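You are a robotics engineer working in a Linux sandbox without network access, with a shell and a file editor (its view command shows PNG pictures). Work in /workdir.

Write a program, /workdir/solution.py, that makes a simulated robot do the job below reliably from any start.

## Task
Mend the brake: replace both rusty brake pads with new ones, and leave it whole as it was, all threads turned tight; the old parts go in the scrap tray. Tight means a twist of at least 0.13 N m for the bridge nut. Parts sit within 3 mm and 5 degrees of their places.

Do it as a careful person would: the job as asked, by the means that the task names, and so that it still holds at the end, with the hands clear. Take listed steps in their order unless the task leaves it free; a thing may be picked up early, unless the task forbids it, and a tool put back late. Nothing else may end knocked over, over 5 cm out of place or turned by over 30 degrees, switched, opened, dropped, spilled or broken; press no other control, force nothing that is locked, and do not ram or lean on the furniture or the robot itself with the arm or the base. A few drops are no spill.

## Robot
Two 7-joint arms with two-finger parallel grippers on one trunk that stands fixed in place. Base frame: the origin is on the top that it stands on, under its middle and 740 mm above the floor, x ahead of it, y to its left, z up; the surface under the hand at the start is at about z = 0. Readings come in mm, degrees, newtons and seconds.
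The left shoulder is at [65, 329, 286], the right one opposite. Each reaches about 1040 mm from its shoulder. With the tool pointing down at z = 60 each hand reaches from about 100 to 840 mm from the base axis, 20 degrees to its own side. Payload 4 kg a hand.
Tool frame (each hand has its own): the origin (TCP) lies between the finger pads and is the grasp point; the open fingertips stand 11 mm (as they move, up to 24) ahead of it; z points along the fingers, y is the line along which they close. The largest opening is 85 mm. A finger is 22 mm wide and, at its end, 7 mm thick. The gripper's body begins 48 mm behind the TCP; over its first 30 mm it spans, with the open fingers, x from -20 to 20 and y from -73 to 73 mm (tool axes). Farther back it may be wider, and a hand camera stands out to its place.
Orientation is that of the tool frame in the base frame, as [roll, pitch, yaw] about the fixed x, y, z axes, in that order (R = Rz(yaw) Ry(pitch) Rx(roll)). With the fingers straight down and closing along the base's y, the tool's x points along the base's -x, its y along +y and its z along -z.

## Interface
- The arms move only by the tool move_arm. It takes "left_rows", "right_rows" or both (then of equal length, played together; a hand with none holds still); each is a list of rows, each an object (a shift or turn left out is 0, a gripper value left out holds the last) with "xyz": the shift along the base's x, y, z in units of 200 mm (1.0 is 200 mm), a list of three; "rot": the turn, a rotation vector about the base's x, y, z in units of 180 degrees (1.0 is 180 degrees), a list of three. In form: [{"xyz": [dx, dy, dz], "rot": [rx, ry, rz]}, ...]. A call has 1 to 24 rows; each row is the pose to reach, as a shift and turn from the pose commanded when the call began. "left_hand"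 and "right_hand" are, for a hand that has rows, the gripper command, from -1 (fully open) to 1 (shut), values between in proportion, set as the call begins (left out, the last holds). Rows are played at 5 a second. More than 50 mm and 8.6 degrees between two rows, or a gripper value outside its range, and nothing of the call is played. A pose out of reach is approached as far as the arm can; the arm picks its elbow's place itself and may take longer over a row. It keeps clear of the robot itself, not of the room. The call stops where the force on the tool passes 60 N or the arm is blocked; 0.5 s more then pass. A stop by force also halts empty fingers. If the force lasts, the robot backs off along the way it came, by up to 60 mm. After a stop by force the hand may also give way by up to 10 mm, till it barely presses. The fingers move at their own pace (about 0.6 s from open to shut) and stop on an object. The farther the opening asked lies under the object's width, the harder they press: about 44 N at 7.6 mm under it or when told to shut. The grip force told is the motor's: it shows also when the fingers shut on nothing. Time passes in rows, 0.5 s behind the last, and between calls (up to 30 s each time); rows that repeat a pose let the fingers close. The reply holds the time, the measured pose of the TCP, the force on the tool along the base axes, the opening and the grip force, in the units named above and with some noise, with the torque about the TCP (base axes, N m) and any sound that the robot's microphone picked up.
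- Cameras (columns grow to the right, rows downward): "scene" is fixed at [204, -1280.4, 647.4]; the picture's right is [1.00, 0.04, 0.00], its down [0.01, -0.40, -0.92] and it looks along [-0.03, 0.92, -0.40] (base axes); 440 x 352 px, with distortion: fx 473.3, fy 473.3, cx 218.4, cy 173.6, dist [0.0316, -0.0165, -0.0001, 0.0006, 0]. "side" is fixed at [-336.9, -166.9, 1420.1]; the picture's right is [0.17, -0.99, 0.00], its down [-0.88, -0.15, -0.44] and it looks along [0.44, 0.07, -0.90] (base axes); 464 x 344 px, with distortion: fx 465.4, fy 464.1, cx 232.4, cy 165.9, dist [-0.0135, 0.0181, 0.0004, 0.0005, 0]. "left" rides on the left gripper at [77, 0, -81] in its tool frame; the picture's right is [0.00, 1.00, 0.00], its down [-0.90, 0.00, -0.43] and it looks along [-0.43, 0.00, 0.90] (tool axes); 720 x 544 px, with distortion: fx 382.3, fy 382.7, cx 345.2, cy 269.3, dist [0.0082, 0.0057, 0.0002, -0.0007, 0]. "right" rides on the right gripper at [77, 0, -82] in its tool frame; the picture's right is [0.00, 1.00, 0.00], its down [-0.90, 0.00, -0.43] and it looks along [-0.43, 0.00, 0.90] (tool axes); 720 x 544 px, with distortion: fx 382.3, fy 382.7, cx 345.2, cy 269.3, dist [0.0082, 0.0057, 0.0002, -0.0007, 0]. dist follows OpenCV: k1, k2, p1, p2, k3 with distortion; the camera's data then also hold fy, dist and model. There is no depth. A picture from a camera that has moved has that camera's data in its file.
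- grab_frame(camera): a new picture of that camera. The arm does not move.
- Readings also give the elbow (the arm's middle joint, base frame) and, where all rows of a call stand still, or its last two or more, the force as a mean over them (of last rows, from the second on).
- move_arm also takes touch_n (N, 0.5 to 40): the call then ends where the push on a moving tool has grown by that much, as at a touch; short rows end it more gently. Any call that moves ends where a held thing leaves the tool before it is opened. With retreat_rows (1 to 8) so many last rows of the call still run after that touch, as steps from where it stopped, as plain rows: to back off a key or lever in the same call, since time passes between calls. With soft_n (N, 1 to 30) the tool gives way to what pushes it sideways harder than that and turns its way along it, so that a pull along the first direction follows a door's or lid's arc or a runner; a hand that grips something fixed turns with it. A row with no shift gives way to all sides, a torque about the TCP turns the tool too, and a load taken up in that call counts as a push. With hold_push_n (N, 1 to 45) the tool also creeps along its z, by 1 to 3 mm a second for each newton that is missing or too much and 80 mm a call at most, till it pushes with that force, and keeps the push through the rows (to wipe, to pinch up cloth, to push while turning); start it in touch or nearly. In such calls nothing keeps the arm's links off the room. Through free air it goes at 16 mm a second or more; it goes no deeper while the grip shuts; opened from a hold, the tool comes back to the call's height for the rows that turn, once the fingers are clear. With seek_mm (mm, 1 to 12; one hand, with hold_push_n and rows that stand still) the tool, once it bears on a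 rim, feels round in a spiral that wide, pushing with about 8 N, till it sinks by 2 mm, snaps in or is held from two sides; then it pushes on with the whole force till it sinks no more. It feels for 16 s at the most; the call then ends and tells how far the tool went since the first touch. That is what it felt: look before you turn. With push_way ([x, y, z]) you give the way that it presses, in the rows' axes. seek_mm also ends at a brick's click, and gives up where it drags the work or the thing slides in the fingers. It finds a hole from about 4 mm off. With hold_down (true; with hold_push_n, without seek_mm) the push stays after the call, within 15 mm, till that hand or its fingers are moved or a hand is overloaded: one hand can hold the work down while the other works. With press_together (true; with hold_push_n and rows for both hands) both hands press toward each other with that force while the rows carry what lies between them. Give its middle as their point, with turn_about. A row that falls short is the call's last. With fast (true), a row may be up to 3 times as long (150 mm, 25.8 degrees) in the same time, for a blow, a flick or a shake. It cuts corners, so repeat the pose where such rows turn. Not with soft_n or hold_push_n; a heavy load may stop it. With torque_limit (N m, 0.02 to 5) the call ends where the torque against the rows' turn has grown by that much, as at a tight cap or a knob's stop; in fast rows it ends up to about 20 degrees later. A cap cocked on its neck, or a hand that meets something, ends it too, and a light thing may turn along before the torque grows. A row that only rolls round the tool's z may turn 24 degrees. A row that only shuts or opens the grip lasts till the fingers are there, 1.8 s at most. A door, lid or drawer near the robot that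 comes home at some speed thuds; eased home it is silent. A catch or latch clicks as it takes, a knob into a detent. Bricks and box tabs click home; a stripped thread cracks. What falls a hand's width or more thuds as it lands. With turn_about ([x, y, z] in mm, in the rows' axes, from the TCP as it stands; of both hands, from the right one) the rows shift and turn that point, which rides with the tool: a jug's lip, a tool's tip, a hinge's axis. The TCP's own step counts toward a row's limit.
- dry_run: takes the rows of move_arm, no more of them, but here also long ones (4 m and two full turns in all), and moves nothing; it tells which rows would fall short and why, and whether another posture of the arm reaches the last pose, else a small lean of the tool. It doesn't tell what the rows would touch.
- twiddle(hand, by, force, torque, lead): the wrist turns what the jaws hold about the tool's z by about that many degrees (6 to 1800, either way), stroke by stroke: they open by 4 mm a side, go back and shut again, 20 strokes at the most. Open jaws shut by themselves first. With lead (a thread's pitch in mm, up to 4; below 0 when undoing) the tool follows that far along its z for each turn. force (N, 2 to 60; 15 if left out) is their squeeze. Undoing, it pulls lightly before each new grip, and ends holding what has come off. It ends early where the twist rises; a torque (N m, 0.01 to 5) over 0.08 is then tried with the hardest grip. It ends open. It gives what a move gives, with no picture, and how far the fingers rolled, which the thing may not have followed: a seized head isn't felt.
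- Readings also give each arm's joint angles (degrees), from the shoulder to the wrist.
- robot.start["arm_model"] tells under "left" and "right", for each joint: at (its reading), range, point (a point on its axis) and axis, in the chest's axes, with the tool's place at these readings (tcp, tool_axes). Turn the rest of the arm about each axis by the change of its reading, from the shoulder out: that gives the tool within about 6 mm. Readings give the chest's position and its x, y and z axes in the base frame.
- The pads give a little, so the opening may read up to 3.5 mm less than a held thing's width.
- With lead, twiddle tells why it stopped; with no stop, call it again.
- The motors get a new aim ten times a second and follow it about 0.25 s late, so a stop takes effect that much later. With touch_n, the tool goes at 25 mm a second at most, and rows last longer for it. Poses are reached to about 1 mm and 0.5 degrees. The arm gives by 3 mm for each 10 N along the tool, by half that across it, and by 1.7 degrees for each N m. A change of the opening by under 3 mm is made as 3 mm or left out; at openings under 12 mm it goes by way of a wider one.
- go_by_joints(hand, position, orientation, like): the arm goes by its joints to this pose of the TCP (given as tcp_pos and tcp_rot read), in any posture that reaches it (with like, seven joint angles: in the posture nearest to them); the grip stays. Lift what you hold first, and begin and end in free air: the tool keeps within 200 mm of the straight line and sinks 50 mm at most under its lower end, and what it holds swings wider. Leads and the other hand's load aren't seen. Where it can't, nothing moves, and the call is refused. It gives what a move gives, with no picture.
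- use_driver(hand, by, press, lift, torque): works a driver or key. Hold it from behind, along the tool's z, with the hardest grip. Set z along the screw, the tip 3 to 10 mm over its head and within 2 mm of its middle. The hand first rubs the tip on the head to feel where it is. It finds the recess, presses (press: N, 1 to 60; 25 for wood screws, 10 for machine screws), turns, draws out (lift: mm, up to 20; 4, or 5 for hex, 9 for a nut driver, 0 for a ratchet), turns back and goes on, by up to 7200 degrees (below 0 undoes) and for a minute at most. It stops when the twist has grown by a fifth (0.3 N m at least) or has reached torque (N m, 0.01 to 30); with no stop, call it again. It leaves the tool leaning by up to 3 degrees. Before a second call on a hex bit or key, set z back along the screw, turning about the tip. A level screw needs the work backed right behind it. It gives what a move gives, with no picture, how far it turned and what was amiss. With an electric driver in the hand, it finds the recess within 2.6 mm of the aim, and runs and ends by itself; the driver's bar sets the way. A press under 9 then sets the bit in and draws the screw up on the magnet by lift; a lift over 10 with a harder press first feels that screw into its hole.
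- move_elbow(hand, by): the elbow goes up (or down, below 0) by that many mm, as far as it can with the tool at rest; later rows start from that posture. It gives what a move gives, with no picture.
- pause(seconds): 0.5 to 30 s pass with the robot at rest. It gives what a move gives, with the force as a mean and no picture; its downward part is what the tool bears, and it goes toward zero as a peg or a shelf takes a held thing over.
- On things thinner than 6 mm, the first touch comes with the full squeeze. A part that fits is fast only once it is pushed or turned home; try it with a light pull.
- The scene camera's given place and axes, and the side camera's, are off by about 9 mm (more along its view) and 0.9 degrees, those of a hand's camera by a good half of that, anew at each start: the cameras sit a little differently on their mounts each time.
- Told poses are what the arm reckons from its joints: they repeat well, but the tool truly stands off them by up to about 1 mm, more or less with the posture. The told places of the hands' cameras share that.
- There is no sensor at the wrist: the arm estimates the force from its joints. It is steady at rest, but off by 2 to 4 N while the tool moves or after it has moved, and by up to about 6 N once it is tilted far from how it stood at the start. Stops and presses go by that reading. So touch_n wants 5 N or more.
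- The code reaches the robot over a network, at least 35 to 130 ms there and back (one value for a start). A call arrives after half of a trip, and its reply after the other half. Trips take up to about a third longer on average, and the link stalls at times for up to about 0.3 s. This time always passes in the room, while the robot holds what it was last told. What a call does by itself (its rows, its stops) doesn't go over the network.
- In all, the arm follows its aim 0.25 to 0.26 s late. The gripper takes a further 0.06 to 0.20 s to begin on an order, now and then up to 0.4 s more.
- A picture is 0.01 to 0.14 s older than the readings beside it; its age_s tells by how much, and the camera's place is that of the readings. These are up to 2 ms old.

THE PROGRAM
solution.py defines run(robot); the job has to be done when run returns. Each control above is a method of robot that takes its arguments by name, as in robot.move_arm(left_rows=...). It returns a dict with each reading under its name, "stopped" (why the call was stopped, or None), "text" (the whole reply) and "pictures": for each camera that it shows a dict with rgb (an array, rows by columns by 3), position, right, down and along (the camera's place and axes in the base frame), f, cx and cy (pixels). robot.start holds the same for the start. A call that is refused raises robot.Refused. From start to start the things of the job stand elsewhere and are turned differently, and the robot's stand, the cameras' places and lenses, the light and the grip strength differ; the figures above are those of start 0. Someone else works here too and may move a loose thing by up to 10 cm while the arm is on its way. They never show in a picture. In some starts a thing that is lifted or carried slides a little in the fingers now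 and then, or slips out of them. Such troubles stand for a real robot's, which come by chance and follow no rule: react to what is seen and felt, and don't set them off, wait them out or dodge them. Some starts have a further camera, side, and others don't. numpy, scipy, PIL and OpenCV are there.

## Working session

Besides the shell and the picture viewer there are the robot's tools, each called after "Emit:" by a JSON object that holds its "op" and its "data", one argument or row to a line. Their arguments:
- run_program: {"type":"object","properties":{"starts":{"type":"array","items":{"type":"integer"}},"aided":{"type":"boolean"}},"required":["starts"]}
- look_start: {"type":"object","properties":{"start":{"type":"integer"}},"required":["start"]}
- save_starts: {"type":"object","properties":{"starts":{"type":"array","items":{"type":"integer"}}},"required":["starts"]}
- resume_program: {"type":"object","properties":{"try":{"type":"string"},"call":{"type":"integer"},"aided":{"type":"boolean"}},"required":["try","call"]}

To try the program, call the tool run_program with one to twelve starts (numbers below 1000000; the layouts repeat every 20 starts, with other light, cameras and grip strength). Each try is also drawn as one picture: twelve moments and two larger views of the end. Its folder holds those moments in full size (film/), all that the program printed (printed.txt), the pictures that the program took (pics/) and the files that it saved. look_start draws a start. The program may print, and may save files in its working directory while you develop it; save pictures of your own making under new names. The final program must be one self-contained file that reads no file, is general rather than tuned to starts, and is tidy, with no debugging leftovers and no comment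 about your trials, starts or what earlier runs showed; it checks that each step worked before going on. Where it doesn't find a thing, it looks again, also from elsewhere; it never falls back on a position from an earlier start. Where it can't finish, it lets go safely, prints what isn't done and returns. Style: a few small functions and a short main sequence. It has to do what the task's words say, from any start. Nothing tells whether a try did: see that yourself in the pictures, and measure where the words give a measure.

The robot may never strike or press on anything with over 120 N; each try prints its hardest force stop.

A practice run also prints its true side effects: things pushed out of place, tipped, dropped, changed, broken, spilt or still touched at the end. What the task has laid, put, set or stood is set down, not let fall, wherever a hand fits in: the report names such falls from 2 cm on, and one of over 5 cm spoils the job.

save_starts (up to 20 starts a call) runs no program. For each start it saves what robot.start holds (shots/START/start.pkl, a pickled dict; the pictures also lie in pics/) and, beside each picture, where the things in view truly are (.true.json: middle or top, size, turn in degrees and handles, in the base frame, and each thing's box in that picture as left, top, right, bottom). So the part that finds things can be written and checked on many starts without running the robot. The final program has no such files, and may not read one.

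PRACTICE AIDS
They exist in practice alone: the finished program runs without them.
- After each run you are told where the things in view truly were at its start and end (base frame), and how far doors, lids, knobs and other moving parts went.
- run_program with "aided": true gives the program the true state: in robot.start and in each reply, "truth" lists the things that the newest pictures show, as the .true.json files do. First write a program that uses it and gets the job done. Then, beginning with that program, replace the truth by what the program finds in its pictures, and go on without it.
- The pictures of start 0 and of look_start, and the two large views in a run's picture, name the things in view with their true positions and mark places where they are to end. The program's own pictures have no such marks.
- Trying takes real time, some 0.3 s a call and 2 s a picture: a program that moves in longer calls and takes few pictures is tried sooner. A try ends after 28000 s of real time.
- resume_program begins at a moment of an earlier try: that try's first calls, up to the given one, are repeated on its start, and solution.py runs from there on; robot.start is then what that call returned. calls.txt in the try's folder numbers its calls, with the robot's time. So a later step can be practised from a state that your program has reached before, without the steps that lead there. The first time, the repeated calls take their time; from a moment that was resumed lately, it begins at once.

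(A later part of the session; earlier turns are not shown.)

Emit:
{"op": "run_program", "data": {
  "starts": [1,2,3,5,7,8,9,10],
  "aided": true
}}

```text
start 1: the program ran to its end; ended at 58 s after 39 calls; force stops 0; side effects: none; picture: runs/009_start1/film.png
truly, at the start (base frame, mm): new brake pad middle [228.0, -332.0, 42.0], turned -112.0 degrees; new brake pad middle [280.0, -353.0, 42.0], turned -112.0 degrees; pad retainer clip middle [150.0, -100.0, 164.0], turned -90.0 degrees; black caliper bridge middle [150.0, -100.0, 162.0], turned -90.0 degrees; bridge nut middle [150.0, -53.0, 180.0], turned -90.0 degrees; bridge nut middle [150.0, -147.0, 180.0], turned -90.0 degrees; rusty brake pad middle [138.0, -100.0, 145.0], turned -90.0 degrees; rusty brake pad middle [162.0, -100.0, 145.0], turned 90.0 degrees; scrap top [160.0, 170.0, 4.0], turned -90.0 degrees; brake leaflet middle [463.0, -495.0, 133.0], turned -89.0 degrees; slotted pad block middle [254.0, -343.0, 11.0], turned -112.0 degrees; brake stand middle [155.0, -100.0, 90.0], turned -90.0 degrees
truly, at the end (base frame, mm): new brake pad middle [228.0, -332.0, 42.0], turned -112.0 degrees; new brake pad middle [280.0, -353.0, 42.0], turned -112.0 degrees; pad retainer clip middle [150.0, -100.0, 164.0], turned -90.0 degrees; black caliper bridge middle [150.0, -100.0, 162.0], turned -90.0 degrees; bridge nut middle [150.0, -53.0, 180.0], turned -92.0 degrees; bridge nut middle [150.0, -147.0, 180.0], turned -90.0 degrees; rusty brake pad middle [138.0, -100.0, 145.0], turned -90.0 degrees; rusty brake pad middle [161.0, -100.0, 145.0], turned 90.0 degrees; scrap top [160.0, 170.0, 4.0], turned -90.0 degrees; brake stand middle [155.0, -100.0, 90.0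], turned -90.0 degrees; scrap tray middle [160.0, 170.0, 18.0], turned -90.0 degrees; slotted pad block middle [254.0, -343.0, 11.0], turned -112.0 degrees
15 l grip: p[150.3 -52.7 196.7] r[-179.9   -0.4 -119.9] F[0.  0.7 0.3] Tz 0.11 w16.8 q[ 64.  19. -16. 106.   6.  55.  37.] 
undo 1.5 -0.08 16.8 -89.0 -90.0 [155.0, -100.0] []
undo 3.0 -0.03 16.8 -87.0 -90.0 [155.0, -100.0] []
undo 4.5 0.06 16.8 -86.0 -90.0 [155.0, -100.0] []
undo 6.0 -0.01 16.8 -84.0 -90.0 [155.0, -100.0] []
undo 36.2 0.03 16.8 -54.0 -90.0 [155.0, -100.0] []
do 26.0 -0.02 16.8 -64.0 -90.0 [155.0, -100.0] []
   !! 25.1 ['stopped in row 13 (left hand): the torque grew by the amount asked; the commanded pose is now the measured one']
limit -7.1 -0.27 16.8 -98.0 -90.0 [155.0, -100.0] ['stopped in row 13 (left hand): the torque grew by the amount asked; the commanded pose is now the measured one']
do -8.0 0.25 16.8 -98.0 -90.0 [155.0, -100.0] []
do -10.0 0.26 16.8 -100.0 -90.0 [155.0, -100.0] []
do -12.1 0.37 17.1 -102.0 -90.0 [155.0, -100.0] []
do -14.0 0.41 17.1 -103.0 -90.0 [155.0, -100.0] []
do -15.9 0.32 17.1 -105.0 -90.0 [155.0, -100.0] []
do -18.0 0.48 17.1 -106.0 -90.0 [155.0, -100.0] []
do -19.7 0.45 17.1 -107.0 -90.0 [155.0, -100.0] []
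do -21.7 0.43 17.7 -108.0 -90.0 [155.0, -100.0] []
open -22.8 -0.04 26.4 -108.0 -90.0 [155.0, -100.0] []
shut -22.4 0.18 17.7 -108.0 -90.0 [155.0, -100.0] []
undo -20.9 0.23 17.1 -108.0 -90.0 [155.0, -100.0] []
undo -19.5 0.12 17.1 -108.0 -90.0 [155.0, -100.0] []
undo -18.3 0.02 16.8 -108.0 -90.0 [155.0, -100.0] []
undo -17.4 -0.48 17.1 -108.0 -90.0 [155.0, -100.0] []
undo 13.3 0.02 17.1 -78.0 -90.0 [155.0, -100.0] []
twiddle -6.9 -0.06 26.1 -98.0 -90.0 [155.0, -100.0] ['fingers rolled: 12.0', 'strokes: 2', 'stopped: the twist at the wrist rose to the torque asked for']
shut -7.0 0.01 17.1 -98.0 -90.0 [155.0, -100.0] []
undo -5.7 -0.16 17.1 -97.0 -90.0 [155.0, -100.0] []
undo -4.5 -0.19 17.1 -95.0 -90.0 [155.0, -100.0] []
undo -2.7 -0.23 17.1 -94.0 -90.0 [155.0, -100.0] []
undo -1.3 -0.16 17.1 -92.0 -90.0 [155.0, -100.0] []

start 2: the program ran to its end; ended at 57 s after 40 calls; force stops 0; side effects: none; picture: runs/009_start2/film.png
truly, at the start (base frame, mm): new brake pad middle [194.0, -163.0, 42.0], turned -84.0 degrees; new brake pad middle [250.0, -157.0, 42.0], turned -84.0 degrees; pad retainer clip middle [250.0, 100.0, 164.0], turned -90.0 degrees; black caliper bridge middle [250.0, 100.0, 162.0], turned -90.0 degrees; bridge nut middle [250.0, 147.0, 180.0], turned -90.0 degrees; bridge nut middle [250.0, 53.0, 180.0], turned -90.0 degrees; rusty brake pad middle [238.0, 100.0, 145.0], turned -90.0 degrees; rusty brake pad middle [262.0, 100.0, 145.0], turned 90.0 degrees; scrap top [260.0, 370.0, 4.0], turned -90.0 degrees; brake stand middle [255.0, 100.0, 90.0], turned -90.0 degrees; brake leaflet middle [526.0, -142.0, 133.0], turned -83.0 degrees; slotted pad block middle [222.0, -160.0, 11.0], turned -84.0 degrees; scrap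 tray middle [260.0, 370.0, 18.0], turned -90.0 degrees; black spin-on filter middle [600.0, 520.0, 41.0], turned -90.0 degrees
truly, at the end (base frame, mm): new brake pad middle [194.0, -163.0, 42.0], turned -84.0 degrees; new brake pad middle [250.0, -157.0, 42.0], turned -84.0 degrees; pad retainer clip middle [250.0, 100.0, 164.0], turned -90.0 degrees; black caliper bridge middle [250.0, 100.0, 162.0], turned -90.0 degrees; bridge nut middle [250.0, 147.0, 180.0], turned -90.0 degrees; bridge nut middle [250.0, 53.0, 180.0], turned -90.0 degrees; rusty brake pad middle [238.0, 100.0, 145.0], turned -90.0 degrees; rusty brake pad middle [262.0, 100.0, 145.0], turned 90.0 degrees; scrap top [260.0, 370.0, 4.0], turned -90.0 degrees; brake stand middle [255.0, 100.0, 90.0], turned -90.0 degrees; scrap tray middle [260.0, 370.0, 18.0], turned -90.0 degrees; slotted pad block middle [222.0, -160.0, 11.0], turned -84.0 degrees; brake leaflet middle [526.0, -142.0, 133.0], turned -83.0 degrees
16 l grip: p[249.4 147.4 195.9] r[-179.7   -0.1  -60.3] F[-0.3  0.8  0.7] Tz -0.19 w16.7 q[ 51.   3.   7. 127.  -0.  50.  17.] 
undo 1.2 0.06 16.7 -89.0 -90.0 [255.0, 100.0] []
undo 2.6 -0.02 16.7 -87.0 -90.0 [255.0, 100.0] []
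undo 4.4 0.15 16.7 -85.0 -90.0 [255.0, 100.0] []
undo 5.9 -0.01 16.7 -84.0 -90.0 [255.0, 100.0] []
undo 35.6 -0.07 16.7 -54.0 -90.0 [255.0, 100.0] []
do 26.1 -0.01 16.7 -64.0 -90.0 [255.0, 100.0] []
   !! 24.7 ['stopped in row 10 (left hand): the torque grew by the amount asked; the commanded pose is now the measured one']
limit -0.6 -0.12 16.7 -90.0 -90.0 [255.0, 100.0] ['stopped in row 10 (left hand): the torque grew by the amount asked; the commanded pose is now the measured one']
do -2.3 0.09 16.7 -92.0 -90.0 [255.0, 100.0] []
do -4.3 0.26 16.7 -94.0 -90.0 [255.0, 100.0] []
do -6.0 0.18 16.7 -96.0 -90.0 [255.0, 100.0] []
do -8.0 0.29 16.7 -98.0 -90.0 [255.0, 100.0] []
do -10.0 0.36 17.3 -99.0 -90.0 [255.0, 100.0] []
do -12.0 0.54 17.3 -101.0 -90.0 [255.0, 100.0] []
do -13.9 0.35 17.3 -102.0 -90.0 [255.0, 100.0] []
do -15.6 0.45 17.3 -104.0 -90.0 [255.0, 100.0] []
open -16.6 -0.01 26.4 -104.0 -90.0 [255.0, 100.0] []
shut -16.5 0.09 17.3 -104.0 -90.0 [255.0, 100.0] []
undo -15.2 -0.2 17.3 -104.0 -90.0 [255.0, 100.0] []
undo -13.9 0.02 16.7 -104.0 -90.0 [255.0, 100.0] []
undo -12.8 -0.07 16.7 -103.0 -90.0 [255.0, 100.0] []
undo -11.0 0.19 16.7 -101.0 -90.0 [255.0, 100.0] []
undo 19.5 -0.06 16.7 -71.0 -90.0 [255.0, 100.0] []
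twiddle -5.7 0.09 26.0 -96.0 -90.0 [255.0, 100.0] ['fingers rolled: 21.0', 'strokes: 2', 'stopped: the twist at the wrist rose to the torque asked for']
shut -5.8 0.11 16.7 -96.0 -90.0 [255.0, 100.0] []
undo -4.4 -0.15 16.7 -95.0 -90.0 [255.0, 100.0] []
undo -2.9 0.05 16.7 -93.0 -90.0 [255.0, 100.0] []
undo -1.3 0.05 16.7 -91.0 -90.0 [255.0, 100.0] []
undo 0.3 -0.21 16.7 -90.0 -90.0 [255.0, 100.0] []

start 3: the program ran to its end; ended at 56 s after 40 calls; force stops 0; side effects: none; picture: runs/009_start3/film.png
truly, at the start (base frame, mm): new brake pad middle [182.0, -244.0, 42.0], turned -103.0 degrees; new brake pad middle [237.0, -256.0, 42.0], turned -103.0 degrees; pad retainer clip middle [200.0, 50.0, 164.0], turned -90.0 degrees; black caliper bridge middle [200.0, 50.0, 162.0], turned -90.0 degrees; bridge nut middle [200.0, 97.0, 180.0], turned -90.0 degrees; bridge nut middle [200.0, 3.0, 180.0], turned -90.0 degrees; rusty brake pad middle [188.0, 50.0, 145.0], turned -90.0 degrees; rusty brake pad middle [212.0, 50.0, 145.0], turned 90.0 degrees; scrap top [210.0, 320.0, 4.0], turned -90.0 degrees; brake stand middle [205.0, 50.0, 90.0], turned -90.0 degrees; brake leaflet middle [481.0, -252.0, 133.0], turned -90.0 degrees; scrap tray middle [210.0, 320.0, 18.0], turned -90.0 degrees; slotted pad block middle [210.0, -250.0, 11.0], turned -103.0 degrees; black spin-on filter middle [550.0, 470.0, 41.0], turned -90.0 degrees
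truly, at the end (base frame, mm): new brake pad middle [182.0, -244.0, 42.0], turned -103.0 degrees; new brake pad middle [237.0, -256.0, 42.0], turned -103.0 degrees; pad retainer clip middle [200.0, 50.0, 164.0], turned -90.0 degrees; black caliper bridge middle [200.0, 50.0, 162.0], turned -90.0 degrees; bridge nut middle [200.0, 97.0, 180.0], turned -92.0 degrees; bridge nut middle [200.0, 3.0, 180.0], turned -90.0 degrees; rusty brake pad middle [188.0, 50.0, 145.0], turned -90.0 degrees; rusty brake pad middle [212.0, 50.0, 145.0], turned 90.0 degrees; scrap top [210.0, 320.0, 4.0], turned -90.0 degrees; brake stand middle [205.0, 50.0, 90.0], turned -90.0 degrees; scrap tray middle [210.0, 320.0, 18.0], turned -90.0 degrees; slotted pad block middle [210.0, -250.0, 11.0], turned -103.0 degrees
16 l grip: p[200.2  96.2 195.9] r[-179.7   -0.2  -60.2] F[1.4 1.  0.1] Tz 0.05 w16.8 q[-54. -29. -84. 124. -33.  63.  47.] 
undo 1.4 -0.06 16.8 -88.0 -90.0 [205.0, 50.0] []
undo 2.9 -0.1 16.8 -87.0 -90.0 [205.0, 50.0] []
undo 4.4 -0.09 16.8 -86.0 -90.0 [205.0, 50.0] []
undo 5.7 -0.05 16.8 -84.0 -90.0 [205.0, 50.0] []
undo 36.0 0.01 16.8 -54.0 -90.0 [205.0, 50.0] []
do 26.5 0.05 16.8 -63.0 -90.0 [205.0, 50.0] []
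   !! 24.8 ['stopped in row 11 (left hand): the torque grew by the amount asked; the commanded pose is now the measured one']
limit -5.5 -0.07 16.8 -95.0 -90.0 [205.0, 50.0] ['stopped in row 11 (left hand): the torque grew by the amount asked; the commanded pose is now the measured one']
do -6.6 0.27 16.8 -96.0 -90.0 [205.0, 50.0] []
do -8.7 0.32 17.2 -98.0 -90.0 [205.0, 50.0] []
do -10.6 0.2 17.2 -100.0 -90.0 [205.0, 50.0] []
do -12.7 0.4 17.2 -102.0 -90.0 [205.0, 50.0] []
do -14.5 0.43 17.2 -103.0 -90.0 [205.0, 50.0] []
do -16.3 0.52 17.2 -104.0 -90.0 [205.0, 50.0] []
do -18.4 0.54 17.2 -106.0 -90.0 [205.0, 50.0] []
do -20.3 0.53 17.6 -107.0 -90.0 [205.0, 50.0] []
open -21.4 0.05 26.4 -107.0 -90.0 [205.0, 50.0] []
shut -21.1 0.2 17.6 -107.0 -90.0 [205.0, 50.0] []
undo -19.7 0.13 17.2 -107.0 -90.0 [205.0, 50.0] []
undo -18.4 -0.05 17.2 -107.0 -90.0 [205.0, 50.0] []
undo -17.0 -0.15 16.8 -107.0 -90.0 [205.0, 50.0] []
undo -16.1 -0.32 17.2 -107.0 -90.0 [205.0, 50.0] []
undo 14.9 0.04 16.8 -75.0 -90.0 [205.0, 50.0] []
twiddle -7.1 -0.07 25.9 -98.0 -90.0 [205.0, 50.0] ['fingers rolled: 21.0', 'strokes: 2', 'stopped: the twist at the wrist rose to the torque asked for']
shut -7.2 -0.06 17.2 -98.0 -90.0 [205.0, 50.0] []
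undo -6.3 -0.16 17.2 -97.0 -90.0 [205.0, 50.0] []
undo -4.6 -0.17 17.2 -95.0 -90.0 [205.0, 50.0] []
undo -3.2 -0.14 17.2 -94.0 -90.0 [205.0, 50.0] []
undo -1.6 -0.06 17.2 -92.0 -90.0 [205.0, 50.0] []

start 5: the program ran to its end; ended at 56 s after 40 calls; force stops 0; side effects: none; picture: runs/009_start5/film.png
truly, at the start (base frame, mm): new brake pad middle [294.0, -207.0, 42.0], turned -67.0 degrees; new brake pad middle [346.0, -185.0, 42.0], turned -67.0 degrees; pad retainer clip middle [250.0, 50.0, 164.0], turned -90.0 degrees; black caliper bridge middle [250.0, 50.0, 162.0], turned -90.0 degrees; bridge nut middle [250.0, 97.0, 180.0], turned -90.0 degrees; bridge nut middle [250.0, 3.0, 180.0], turned -90.0 degrees; rusty brake pad middle [238.0, 50.0, 145.0], turned -90.0 degrees; rusty brake pad middle [262.0, 50.0, 145.0], turned 90.0 degrees; scrap top [260.0, 320.0, 4.0], turned -90.0 degrees; brake stand middle [255.0, 50.0, 90.0], turned -90.0 degrees; slotted pad block middle [320.0, -196.0, 11.0], turned -67.0 degrees; scrap tray middle [260.0, 320.0, 18.0], turned -90.0 degrees
truly, at the end (base frame, mm): new brake pad middle [294.0, -207.0, 42.0], turned -67.0 degrees; new brake pad middle [346.0, -185.0, 42.0], turned -67.0 degrees; pad retainer clip middle [250.0, 50.0, 164.0], turned -90.0 degrees; black caliper bridge middle [250.0, 50.0, 162.0], turned -90.0 degrees; bridge nut middle [250.0, 97.0, 180.0], turned -94.0 degrees; bridge nut middle [250.0, 3.0, 180.0], turned -90.0 degrees; rusty brake pad middle [238.0, 50.0, 145.0], turned -90.0 degrees; rusty brake pad middle [262.0, 50.0, 145.0], turned 90.0 degrees; scrap top [260.0, 320.0, 4.0], turned -90.0 degrees; brake stand middle [255.0, 50.0,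 90.0], turned -90.0 degrees; scrap tray middle [260.0, 320.0, 18.0], turned -90.0 degrees; slotted pad block middle [320.0, -196.0, 11.0], turned -67.0 degrees
15 l grip: p[249.7  96.9 196. ] r[-179.9   -0.3  -60.2] F[-2.2 -1.7  0.5] Tz 0.08 w16.8 q[ 44.   8.  -7. 121.   1.  51.   8.] 
undo 1.5 0.1 16.8 -88.0 -90.0 [255.0, 50.0] []
undo 3.1 0.24 16.8 -87.0 -90.0 [255.0, 50.0] []
undo 4.5 0.22 16.8 -85.0 -90.0 [255.0, 50.0] []
undo 6.0 0.17 16.8 -84.0 -90.0 [255.0, 50.0] []
undo 36.1 0.07 16.8 -54.0 -90.0 [255.0, 50.0] []
do 26.1 0.14 16.8 -64.0 -90.0 [255.0, 50.0] []
   !! 24.2 ['stopped in row 10 (left hand): the torque grew by the amount asked; the commanded pose is now the measured one']
limit -1.9 -0.07 16.8 -92.0 -90.0 [255.0, 50.0] ['stopped in row 10 (left hand): the torque grew by the amount asked; the commanded pose is now the measured one']
do -3.4 0.24 16.8 -93.0 -90.0 [255.0, 50.0] []
do -5.4 0.38 16.8 -95.0 -90.0 [255.0, 50.0] []
do -7.1 0.18 16.8 -97.0 -90.0 [255.0, 50.0] []
do -9.2 0.46 16.8 -99.0 -90.0 [255.0, 50.0] []
do -10.9 0.47 17.2 -100.0 -90.0 [255.0, 50.0] []
do -13.0 0.43 17.2 -102.0 -90.0 [255.0, 50.0] []
do -14.9 0.51 17.2 -103.0 -90.0 [255.0, 50.0] []
do -16.8 0.62 17.2 -105.0 -90.0 [255.0, 50.0] []
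open -17.7 0.15 26.4 -105.0 -90.0 [255.0, 50.0] []
shut -17.5 0.25 17.2 -105.0 -90.0 [255.0, 50.0] []
undo -16.3 0.07 17.2 -105.0 -90.0 [255.0, 50.0] []
undo -14.9 0.03 16.8 -105.0 -90.0 [255.0, 50.0] []
undo -13.7 -0.26 16.8 -104.0 -90.0 [255.0, 50.0] []
undo -12.0 -0.15 17.2 -102.0 -90.0 [255.0, 50.0] []
undo 18.4 0.2 17.2 -72.0 -90.0 [255.0, 50.0] []
twiddle -9.2 0.2 26.0 -100.0 -90.0 [255.0, 50.0] ['fingers rolled: 21.0', 'strokes: 2', 'stopped: the twist at the wrist rose to the torque asked for']
shut -9.3 0.11 17.2 -100.0 -90.0 [255.0, 50.0] []
undo -8.1 0.13 17.2 -99.0 -90.0 [255.0, 50.0] []
undo -6.5 0.16 17.2 -97.0 -90.0 [255.0, 50.0] []
undo -5.0 0.16 17.2 -95.0 -90.0 [255.0, 50.0] []
undo -3.3 -0.07 16.8 -94.0 -90.0 [255.0, 50.0] []

start 7: the program ran to its end; ended at 58 s after 40 calls; force stops 0; side effects: none; picture: runs/009_start7/film.png
truly, at the start (base frame, mm): new brake pad middle [110.0, -171.0, 42.0], turned -103.0 degrees; new brake pad middle [164.0, -184.0, 42.0], turned -103.0 degrees; pad retainer clip middle [200.0, 50.0, 164.0], turned -90.0 degrees; black caliper bridge middle [200.0, 50.0, 162.0], turned -90.0 degrees; bridge nut middle [200.0, 97.0, 180.0], turned -90.0 degrees; bridge nut middle [200.0, 3.0, 180.0], turned -90.0 degrees; rusty brake pad middle [188.0, 50.0, 145.0], turned -90.0 degrees; rusty brake pad middle [212.0, 50.0, 145.0], turned 90.0 degrees; scrap top [210.0, 320.0, 4.0], turned -90.0 degrees; brake stand middle [205.0, 50.0, 90.0], turned -90.0 degrees; black spin-on filter middle [550.0, 470.0, 41.0], turned -90.0 degrees; caliper paint can middle [530.0, 600.0, 63.0], turned -90.0 degrees; scrap tray middle [210.0, 320.0, 18.0], turned -90.0 degrees
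truly, at the end (base frame, mm): new brake pad middle [110.0, -171.0, 42.0], turned -103.0 degrees; new brake pad middle [164.0, -184.0, 42.0], turned -103.0 degrees; pad retainer clip middle [200.0, 50.0, 164.0], turned -90.0 degrees; black caliper bridge middle [200.0, 50.0, 162.0], turned -90.0 degrees; bridge nut middle [200.0, 97.0, 180.0], turned -92.0 degrees; bridge nut middle [200.0, 3.0, 180.0], turned -90.0 degrees; rusty brake pad middle [188.0, 50.0, 145.0], turned -90.0 degrees; rusty brake pad middle [212.0, 50.0, 145.0], turned 90.0 degrees; scrap top [210.0, 320.0, 4.0], turned -90.0 degrees; brake stand middle [205.0, 50.0, 90.0], turned -90.0 degrees; scrap tray middle [210.0, 320.0, 18.0], turned -90.0 degrees; slotted pad block middle [137.0, -178.0, 11.0], turned -103.0 degrees
16 l grip: p[199.8  96.3 196. ] r[179.9   0.  -60.4] F[1.6 3.  1.3] Tz 0.03 w16.7 q[ 45.   5. -14. 125.   1.  50.   0.] 
undo 1.1 -0.03 16.7 -89.0 -90.0 [205.0, 50.0] []
undo 2.7 -0.08 16.7 -87.0 -90.0 [205.0, 50.0] []
undo 4.2 -0.15 16.7 -86.0 -90.0 [205.0, 50.0] []
undo 5.7 0.05 16.7 -84.0 -90.0 [205.0, 50.0] []
undo 35.7 0.05 16.7 -54.0 -90.0 [205.0, 50.0] []
do 25.8 -0.07 16.7 -64.0 -90.0 [205.0, 50.0] []
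   !! 24.6 ['stopped in row 10 (left hand): the torque grew by the amount asked; the commanded pose is now the measured one']
limit -1.3 0.25 16.7 -91.0 -90.0 [205.0, 50.0] ['stopped in row 10 (left hand): the torque grew by the amount asked; the commanded pose is now the measured one']
do -3.1 0.25 16.7 -93.0 -90.0 [205.0, 50.0] []
do -5.1 0.31 16.7 -95.0 -90.0 [205.0, 50.0] []
do -6.9 0.33 16.7 -97.0 -90.0 [205.0, 50.0] []
do -8.7 0.37 16.7 -98.0 -90.0 [205.0, 50.0] []
do -10.7 0.3 17.2 -100.0 -90.0 [205.0, 50.0] []
do -12.6 0.45 17.2 -102.0 -90.0 [205.0, 50.0] []
do -14.5 0.35 17.2 -103.0 -90.0 [205.0, 50.0] []
do -16.3 0.53 17.2 -104.0 -90.0 [205.0, 50.0] []
open -17.4 -0.04 26.0 -105.0 -90.0 [205.0, 50.0] []
shut -17.2 0.1 17.2 -105.0 -90.0 [205.0, 50.0] []
undo -15.9 -0.04 17.2 -105.0 -90.0 [205.0, 50.0] []
undo -14.5 -0.11 16.7 -104.0 -90.0 [205.0, 50.0] []
undo -13.5 -0.24 16.7 -104.0 -90.0 [205.0, 50.0] []
undo -11.8 -0.17 16.7 -102.0 -90.0 [205.0, 50.0] []
undo 18.7 0.08 16.7 -72.0 -90.0 [205.0, 50.0] []
twiddle -7.2 -0.07 26.0 -98.0 -90.0 [205.0, 50.0] ['fingers rolled: 21.0', 'strokes: 2', 'stopped: the twist at the wrist rose to the torque asked for']
shut -7.3 -0.1 16.7 -98.0 -90.0 [205.0, 50.0] []
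undo -6.0 -0.22 16.7 -96.0 -90.0 [205.0, 50.0] []
undo -4.6 -0.23 16.7 -95.0 -90.0 [205.0, 50.0] []
undo -3.2 -0.08 16.7 -93.0 -90.0 [205.0, 50.0] []
undo -1.5 -0.24 16.7 -92.0 -90.0 [205.0, 50.0] []

start 8: the program ran to its end; ended at 61 s after 41 calls; force stops 0; side effects: none; picture: runs/009_start8/film.png
truly, at the start (base frame, mm): new brake pad middle [183.0, -148.0, 42.0], turned -60.0 degrees; new brake pad middle [231.0, -120.0, 42.0], turned -60.0 degrees; pad retainer clip middle [250.0, 100.0, 164.0], turned -90.0 degrees; black caliper bridge middle [250.0, 100.0, 162.0], turned -90.0 degrees; bridge nut middle [250.0, 147.0, 180.0], turned -90.0 degrees; bridge nut middle [250.0, 53.0, 180.0], turned -90.0 degrees; rusty brake pad middle [238.0, 100.0, 145.0], turned -90.0 degrees; rusty brake pad middle [262.0, 100.0, 145.0], turned 90.0 degrees; scrap top [260.0, 370.0, 4.0], turned -90.0 degrees; brake stand middle [255.0, 100.0, 90.0], turned -90.0 degrees; brake leaflet middle [524.0, -146.0, 133.0], turned -81.0 degrees; slotted pad block middle [207.0, -134.0, 11.0], turned -60.0 degrees; scrap tray middle [260.0, 370.0, 18.0], turned -90.0 degrees
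truly, at the end (base frame, mm): new brake pad middle [183.0, -148.0, 42.0], turned -60.0 degrees; new brake pad middle [231.0, -120.0, 42.0], turned -60.0 degrees; pad retainer clip middle [250.0, 100.0, 164.0], turned -90.0 degrees; black caliper bridge middle [250.0, 100.0, 162.0], turned -90.0 degrees; bridge nut middle [250.0, 147.0, 180.0], turned -93.0 degrees; bridge nut middle [250.0, 53.0, 180.0], turned -90.0 degrees; rusty brake pad middle [238.0, 100.0, 145.0], turned -90.0 degrees; rusty brake pad middle [261.0, 100.0, 145.0], turned 90.0 degrees; scrap top [260.0, 370.0, 4.0], turned -90.0 degrees; brake stand middle [255.0, 100.0, 90.0], turned -90.0 degrees; scrap tray middle [260.0, 370.0, 18.0], turned -90.0 degrees; slotted pad block middle [207.0, -134.0, 11.0], turned -60.0 degrees; brake leaflet middle [524.0, -146.0, 133.0], turned -81.0 degrees
19 l grip: p[249.4 147.3 195.6] r[179.8   0.3 -59.9] F[1.7 1.5 0.1] Tz -0.07 w16.8 q[ 46.   3.   2. 127.  -0.  51.  17.] 
undo 1.6 -0.21 16.8 -88.0 -90.0 [255.0, 100.0] []
undo 2.8 -0.25 16.8 -87.0 -90.0 [255.0, 100.0] []
undo 4.7 -0.14 16.8 -85.0 -90.0 [255.0, 100.0] []
undo 6.2 -0.27 16.8 -84.0 -90.0 [255.0, 100.0] []
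undo 36.2 -0.19 16.8 -54.0 -90.0 [255.0, 100.0] []
do 26.1 -0.09 16.8 -64.0 -90.0 [255.0, 100.0] []
   !! 28.3 ['stopped in row 11 (left hand): the torque grew by the amount asked; the commanded pose is now the measured one']
limit -4.5 -0.1 16.8 -94.0 -90.0 [255.0, 100.0] ['stopped in row 11 (left hand): the torque grew by the amount asked; the commanded pose is now the measured one']
do -5.8 0.24 16.8 -96.0 -90.0 [255.0, 100.0] []
do -7.5 -0.01 16.8 -97.0 -90.0 [255.0, 100.0] []
do -9.6 0.07 16.8 -99.0 -90.0 [255.0, 100.0] []
do -11.4 0.46 17.2 -101.0 -90.0 [255.0, 100.0] []
do -13.4 0.27 17.2 -102.0 -90.0 [255.0, 100.0] []
do -15.3 0.38 17.2 -104.0 -90.0 [255.0, 100.0] []
do -17.1 0.29 17.2 -105.0 -90.0 [255.0, 100.0] []
do -19.1 0.37 17.2 -106.0 -90.0 [255.0, 100.0] []
open -20.2 -0.01 26.4 -107.0 -90.0 [255.0, 100.0] []
shut -19.9 0.12 17.6 -107.0 -90.0 [255.0, 100.0] []
undo -18.5 -0.23 17.2 -107.0 -90.0 [255.0, 100.0] []
undo -17.4 -0.19 17.2 -107.0 -90.0 [255.0, 100.0] []
undo -16.2 -0.47 16.8 -106.0 -90.0 [255.0, 100.0] []
undo -14.6 -0.62 17.2 -105.0 -90.0 [255.0, 100.0] []
undo 16.0 -0.07 17.2 -74.0 -90.0 [255.0, 100.0] []
twiddle -9.3 -0.18 26.0 -100.0 -90.0 [255.0, 100.0] ['fingers rolled: 21.0', 'strokes: 2', 'stopped: the twist at the wrist rose to the torque asked for']
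shut -9.4 -0.31 16.8 -100.0 -90.0 [255.0, 100.0] []
undo -8.2 -0.23 16.8 -98.0 -90.0 [255.0, 100.0] []
undo -6.8 -0.12 16.8 -97.0 -90.0 [255.0, 100.0] []
undo -5.1 -0.49 16.8 -95.0 -90.0 [255.0, 100.0] []
undo -3.5 -0.18 16.8 -94.0 -90.0 [255.0, 100.0] []

start 9: the program ran to its end; ended at 56 s after 40 calls; force stops 0; side effects: none; picture: runs/009_start9/film.png
truly, at the start (base frame, mm): new brake pad middle [432.0, -297.0, 42.0], turned -61.0 degrees; new brake pad middle [481.0, -270.0, 42.0], turned -61.0 degrees; pad retainer clip middle [318.0, -106.0, 164.0], turned -45.0 degrees; black caliper bridge middle [318.0, -106.0, 162.0], turned -45.0 degrees; bridge nut middle [285.0, -73.0, 180.0], turned -45.0 degrees; bridge nut middle [351.0, -139.0, 180.0], turned -45.0 degrees; rusty brake pad middle [310.0, -114.0, 145.0], turned -45.0 degrees; rusty brake pad middle [326.0, -98.0, 145.0], turned 135.0 degrees; scrap top [134.0, 92.0, 4.0], turned -45.0 degrees; brake stand middle [322.0, -102.0, 90.0], turned -45.0 degrees
truly, at the end (base frame, mm): new brake pad middle [432.0, -297.0, 42.0], turned -61.0 degrees; new brake pad middle [481.0, -270.0, 42.0], turned -61.0 degrees; pad retainer clip middle [318.0, -106.0, 164.0], turned -45.0 degrees; black caliper bridge middle [318.0, -106.0, 162.0], turned -45.0 degrees; bridge nut middle [285.0, -73.0, 180.0], turned -47.0 degrees; bridge nut middle [352.0, -139.0, 180.0], turned -45.0 degrees; rusty brake pad middle [310.0, -114.0, 145.0], turned -45.0 degrees; rusty brake pad middle [327.0, -98.0, 145.0], turned 135.0 degrees; scrap top [134.0, 92.0, 4.0], turned -45.0 degrees; brake stand middle [322.0, -102.0, 90.0], turned -45.0 degrees; scrap tray middle [134.0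, 92.0, 18.0], turned -45.0 degrees; slotted pad block middle [457.0, -283.0, 11.0], turned -61.0 degrees
15 l grip: p[284.7 -72.6 195.1] r[180.    0.  -74.9] F[-3.  -0.7 -1.6] Tz -0.07 w16.8 q[56. 27. -8. 93.  4. 60. 11.] 
undo 0.9 -0.18 16.8 -44.0 -45.0 [322.0, -102.0] []
undo 2.8 -0.13 16.8 -42.0 -45.0 [322.0, -102.0] []
undo 4.3 0.0 16.8 -41.0 -45.0 [322.0, -102.0] []
undo 5.7 0.06 16.8 -39.0 -45.0 [322.0, -102.0] []
undo 35.7 -0.13 16.8 -9.0 -45.0 [322.0, -102.0] []
do 26.0 -0.01 16.8 -19.0 -45.0 [322.0, -102.0] []
   !! 24.2 ['stopped in row 10 (left hand): the torque grew by the amount asked; the commanded pose is now the measured one']
limit -2.2 -0.11 16.8 -47.0 -45.0 [322.0, -102.0] ['stopped in row 10 (left hand): the torque grew by the amount asked; the commanded pose is now the measured one']
do -3.9 0.2 16.8 -49.0 -45.0 [322.0, -102.0] []
do -5.6 0.13 16.8 -50.0 -45.0 [322.0, -102.0] []
do -7.5 0.05 16.8 -52.0 -45.0 [322.0, -102.0] []
do -9.6 0.09 16.8 -54.0 -45.0 [322.0, -102.0] []
do -11.4 0.36 17.2 -56.0 -45.0 [322.0, -102.0] []
do -13.5 0.37 17.2 -58.0 -45.0 [322.0, -102.0] []
do -15.4 0.39 17.2 -59.0 -45.0 [322.0, -102.0] []
do -17.2 0.5 17.2 -61.0 -45.0 [322.0, -102.0] []
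open -18.3 0.02 26.0 -61.0 -45.0 [322.0, -102.0] []
shut -18.0 0.22 17.2 -61.0 -45.0 [322.0, -102.0] []
undo -16.4 0.06 17.2 -61.0 -45.0 [322.0, -102.0] []
undo -15.6 -0.23 16.8 -61.0 -45.0 [322.0, -102.0] []
undo -14.2 -0.55 17.2 -60.0 -45.0 [322.0, -102.0] []
undo -12.6 -0.36 17.2 -59.0 -45.0 [322.0, -102.0] []
undo 18.1 -0.05 17.2 -28.0 -45.0 [322.0, -102.0] []
twiddle -7.5 -0.05 26.0 -53.0 -45.0 [322.0, -102.0] ['fingers rolled: 21.0', 'strokes: 2', 'stopped: the twist at the wrist rose to the torque asked for']
shut -7.5 -0.1 17.2 -53.0 -45.0 [322.0, -102.0] []
undo -6.4 -0.35 17.2 -52.0 -45.0 [322.0, -102.0] []
undo -5.1 -0.13 17.2 -51.0 -45.0 [322.0, -102.0] []
undo -3.5 -0.29 17.2 -49.0 -45.0 [322.0, -102.0] []
undo -1.7 -0.15 17.2 -47.0 -45.0 [322.0, -102.0] []

start 10: the program ran to its end; ended at 58 s after 40 calls; force stops 0; side effects: none; picture: runs/009_start10/film.png
truly, at the start (base frame, mm): new brake pad middle [201.0, -160.0, 42.0], turned -74.0 degrees; new brake pad middle [255.0, -144.0, 42.0], turned -74.0 degrees; pad retainer clip middle [350.0, 100.0, 164.0], turned -90.0 degrees; black caliper bridge middle [350.0, 100.0, 162.0], turned -90.0 degrees; bridge nut middle [350.0, 147.0, 180.0], turned -90.0 degrees; bridge nut middle [350.0, 53.0, 180.0], turned -90.0 degrees; rusty brake pad middle [338.0, 100.0, 145.0], turned -90.0 degrees; rusty brake pad middle [362.0, 100.0, 145.0], turned 90.0 degrees; scrap top [360.0, 370.0, 4.0], turned -90.0 degrees; brake stand middle [355.0, 100.0, 90.0], turned -90.0 degrees; brake leaflet middle [551.0, -243.0, 133.0], turned -88.0 degrees; scrap tray middle [360.0, 370.0, 18.0], turned -90.0 degrees; slotted pad block middle [228.0, -152.0, 11.0], turned -74.0 degrees
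truly, at the end (base frame, mm): new brake pad middle [201.0, -160.0, 42.0], turned -74.0 degrees; new brake pad middle [255.0, -144.0, 42.0], turned -74.0 degrees; pad retainer clip middle [350.0, 100.0, 164.0], turned -90.0 degrees; black caliper bridge middle [350.0, 100.0, 162.0], turned -90.0 degrees; bridge nut middle [350.0, 147.0, 180.0], turned -92.0 degrees; bridge nut middle [350.0, 53.0, 180.0], turned -90.0 degrees; rusty brake pad middle [338.0, 100.0, 145.0], turned -90.0 degrees; rusty brake pad middle [362.0, 100.0, 145.0], turned 90.0 degrees; scrap top [360.0, 370.0, 4.0], turned -90.0 degrees; brake stand middle [355.0, 100.0, 90.0], turned -90.0 degrees; scrap tray middle [360.0, 370.0, 18.0], turned -90.0 degrees; slotted pad block middle [228.0, -152.0, 11.0], turned -74.0 degrees; brake leaflet middle [551.0, -243.0, 133.0], turned -88.0 degrees
17 l grip: p[350.5 146.8 195.5] r[179.9   0.2 -60. ] F[-1.8 -1.5  1.2] Tz -0.01 w16.8 q[-94. -43. -88. 113. -44.  75.  82.] 
undo 1.3 -0.04 16.8 -89.0 -90.0 [355.0, 100.0] []
undo 2.9 0.02 16.8 -87.0 -90.0 [355.0, 100.0] []
undo 4.6 -0.14 16.8 -85.0 -90.0 [355.0, 100.0] []
undo 5.9 -0.04 16.8 -84.0 -90.0 [355.0, 100.0] []
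undo 36.1 0.03 16.8 -54.0 -90.0 [355.0, 100.0] []
do 26.0 0.07 16.8 -64.0 -90.0 [355.0, 100.0] []
   !! 25.1 ['stopped in row 10 (left hand): the torque grew by the amount asked; the commanded pose is now the measured one']
limit -2.3 -0.04 16.8 -92.0 -90.0 [355.0, 100.0] ['stopped in row 10 (left hand): the torque grew by the amount asked; the commanded pose is now the measured one']
do -3.3 0.3 16.8 -93.0 -90.0 [355.0, 100.0] []
do -5.4 0.3 16.8 -95.0 -90.0 [355.0, 100.0] []
do -7.1 0.33 16.8 -97.0 -90.0 [355.0, 100.0] []
do -9.4 0.42 17.2 -99.0 -90.0 [355.0, 100.0] []
do -11.0 0.39 17.2 -100.0 -90.0 [355.0, 100.0] []
do -12.9 0.38 17.2 -102.0 -90.0 [355.0, 100.0] []
do -14.8 0.35 17.2 -103.0 -90.0 [355.0, 100.0] []
do -17.0 0.42 17.2 -105.0 -90.0 [355.0, 100.0] []
open -17.5 -0.01 26.0 -105.0 -90.0 [355.0, 100.0] []
shut -17.4 0.06 17.2 -105.0 -90.0 [355.0, 100.0] []
undo -16.3 -0.01 17.2 -105.0 -90.0 [355.0, 100.0] []
undo -15.1 -0.23 16.8 -105.0 -90.0 [355.0, 100.0] []
undo -14.1 -0.47 16.8 -104.0 -90.0 [355.0, 100.0] []
undo -12.4 -0.3 17.2 -103.0 -90.0 [355.0, 100.0] []
undo 18.5 -0.01 16.8 -72.0 -90.0 [355.0, 100.0] []
twiddle -7.9 -0.06 26.0 -99.0 -90.0 [355.0, 100.0] ['fingers rolled: 22.0', 'strokes: 2', 'stopped: the twist at the wrist rose to the torque asked for']
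shut -8.0 -0.16 17.2 -99.0 -90.0 [355.0, 100.0] []
undo -6.6 -0.33 17.2 -97.0 -90.0 [355.0, 100.0] []
undo -5.1 -0.09 16.8 -96.0 -90.0 [355.0, 100.0] []
undo -3.7 -0.12 16.8 -94.0 -90.0 [355.0, 100.0] []
undo -1.9 -0.09 16.8 -92.0 -90.0 [355.0, 100.0] []
```

```bash
cd /workdir; ls -l --time-style=full-iso runs/009*/printed.txt runs/009*/solution.py | cut -c30-
```

```text
 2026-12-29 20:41:14.012314931 +0000 runs/009_start1/printed.txt
 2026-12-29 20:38:58.316931246 +0000 runs/009_start1/solution.py
 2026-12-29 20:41:42.260454437 +0000 runs/009_start10/printed.txt
 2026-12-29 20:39:36.528083747 +0000 runs/009_start10/solution.py
 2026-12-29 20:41:10.240314772 +0000 runs/009_start2/printed.txt
 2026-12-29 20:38:59.918372391 +0000 runs/009_start2/solution.py
 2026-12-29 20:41:06.157111614 +0000 runs/009_start3/printed.txt
 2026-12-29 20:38:59.086291186 +0000 runs/009_start3/solution.py
 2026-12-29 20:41:06.093713899 +0000 runs/009_start5/printed.txt
 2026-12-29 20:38:57.969496597 +0000 runs/009_start5/solution.py
 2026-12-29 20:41:47.164316329 +0000 runs/009_start7/printed.txt
 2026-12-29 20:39:42.239865002 +0000 runs/009_start7/solution.py
 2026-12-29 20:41:47.812316356 +0000 runs/009_start8/printed.txt
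 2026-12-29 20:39:40.440843185 +0000 runs/009_start8/solution.py
 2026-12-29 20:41:44.225440693 +0000 runs/009_start9/printed.txt
 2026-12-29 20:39:41.376521044 +0000 runs/009_start9/solution.py
```

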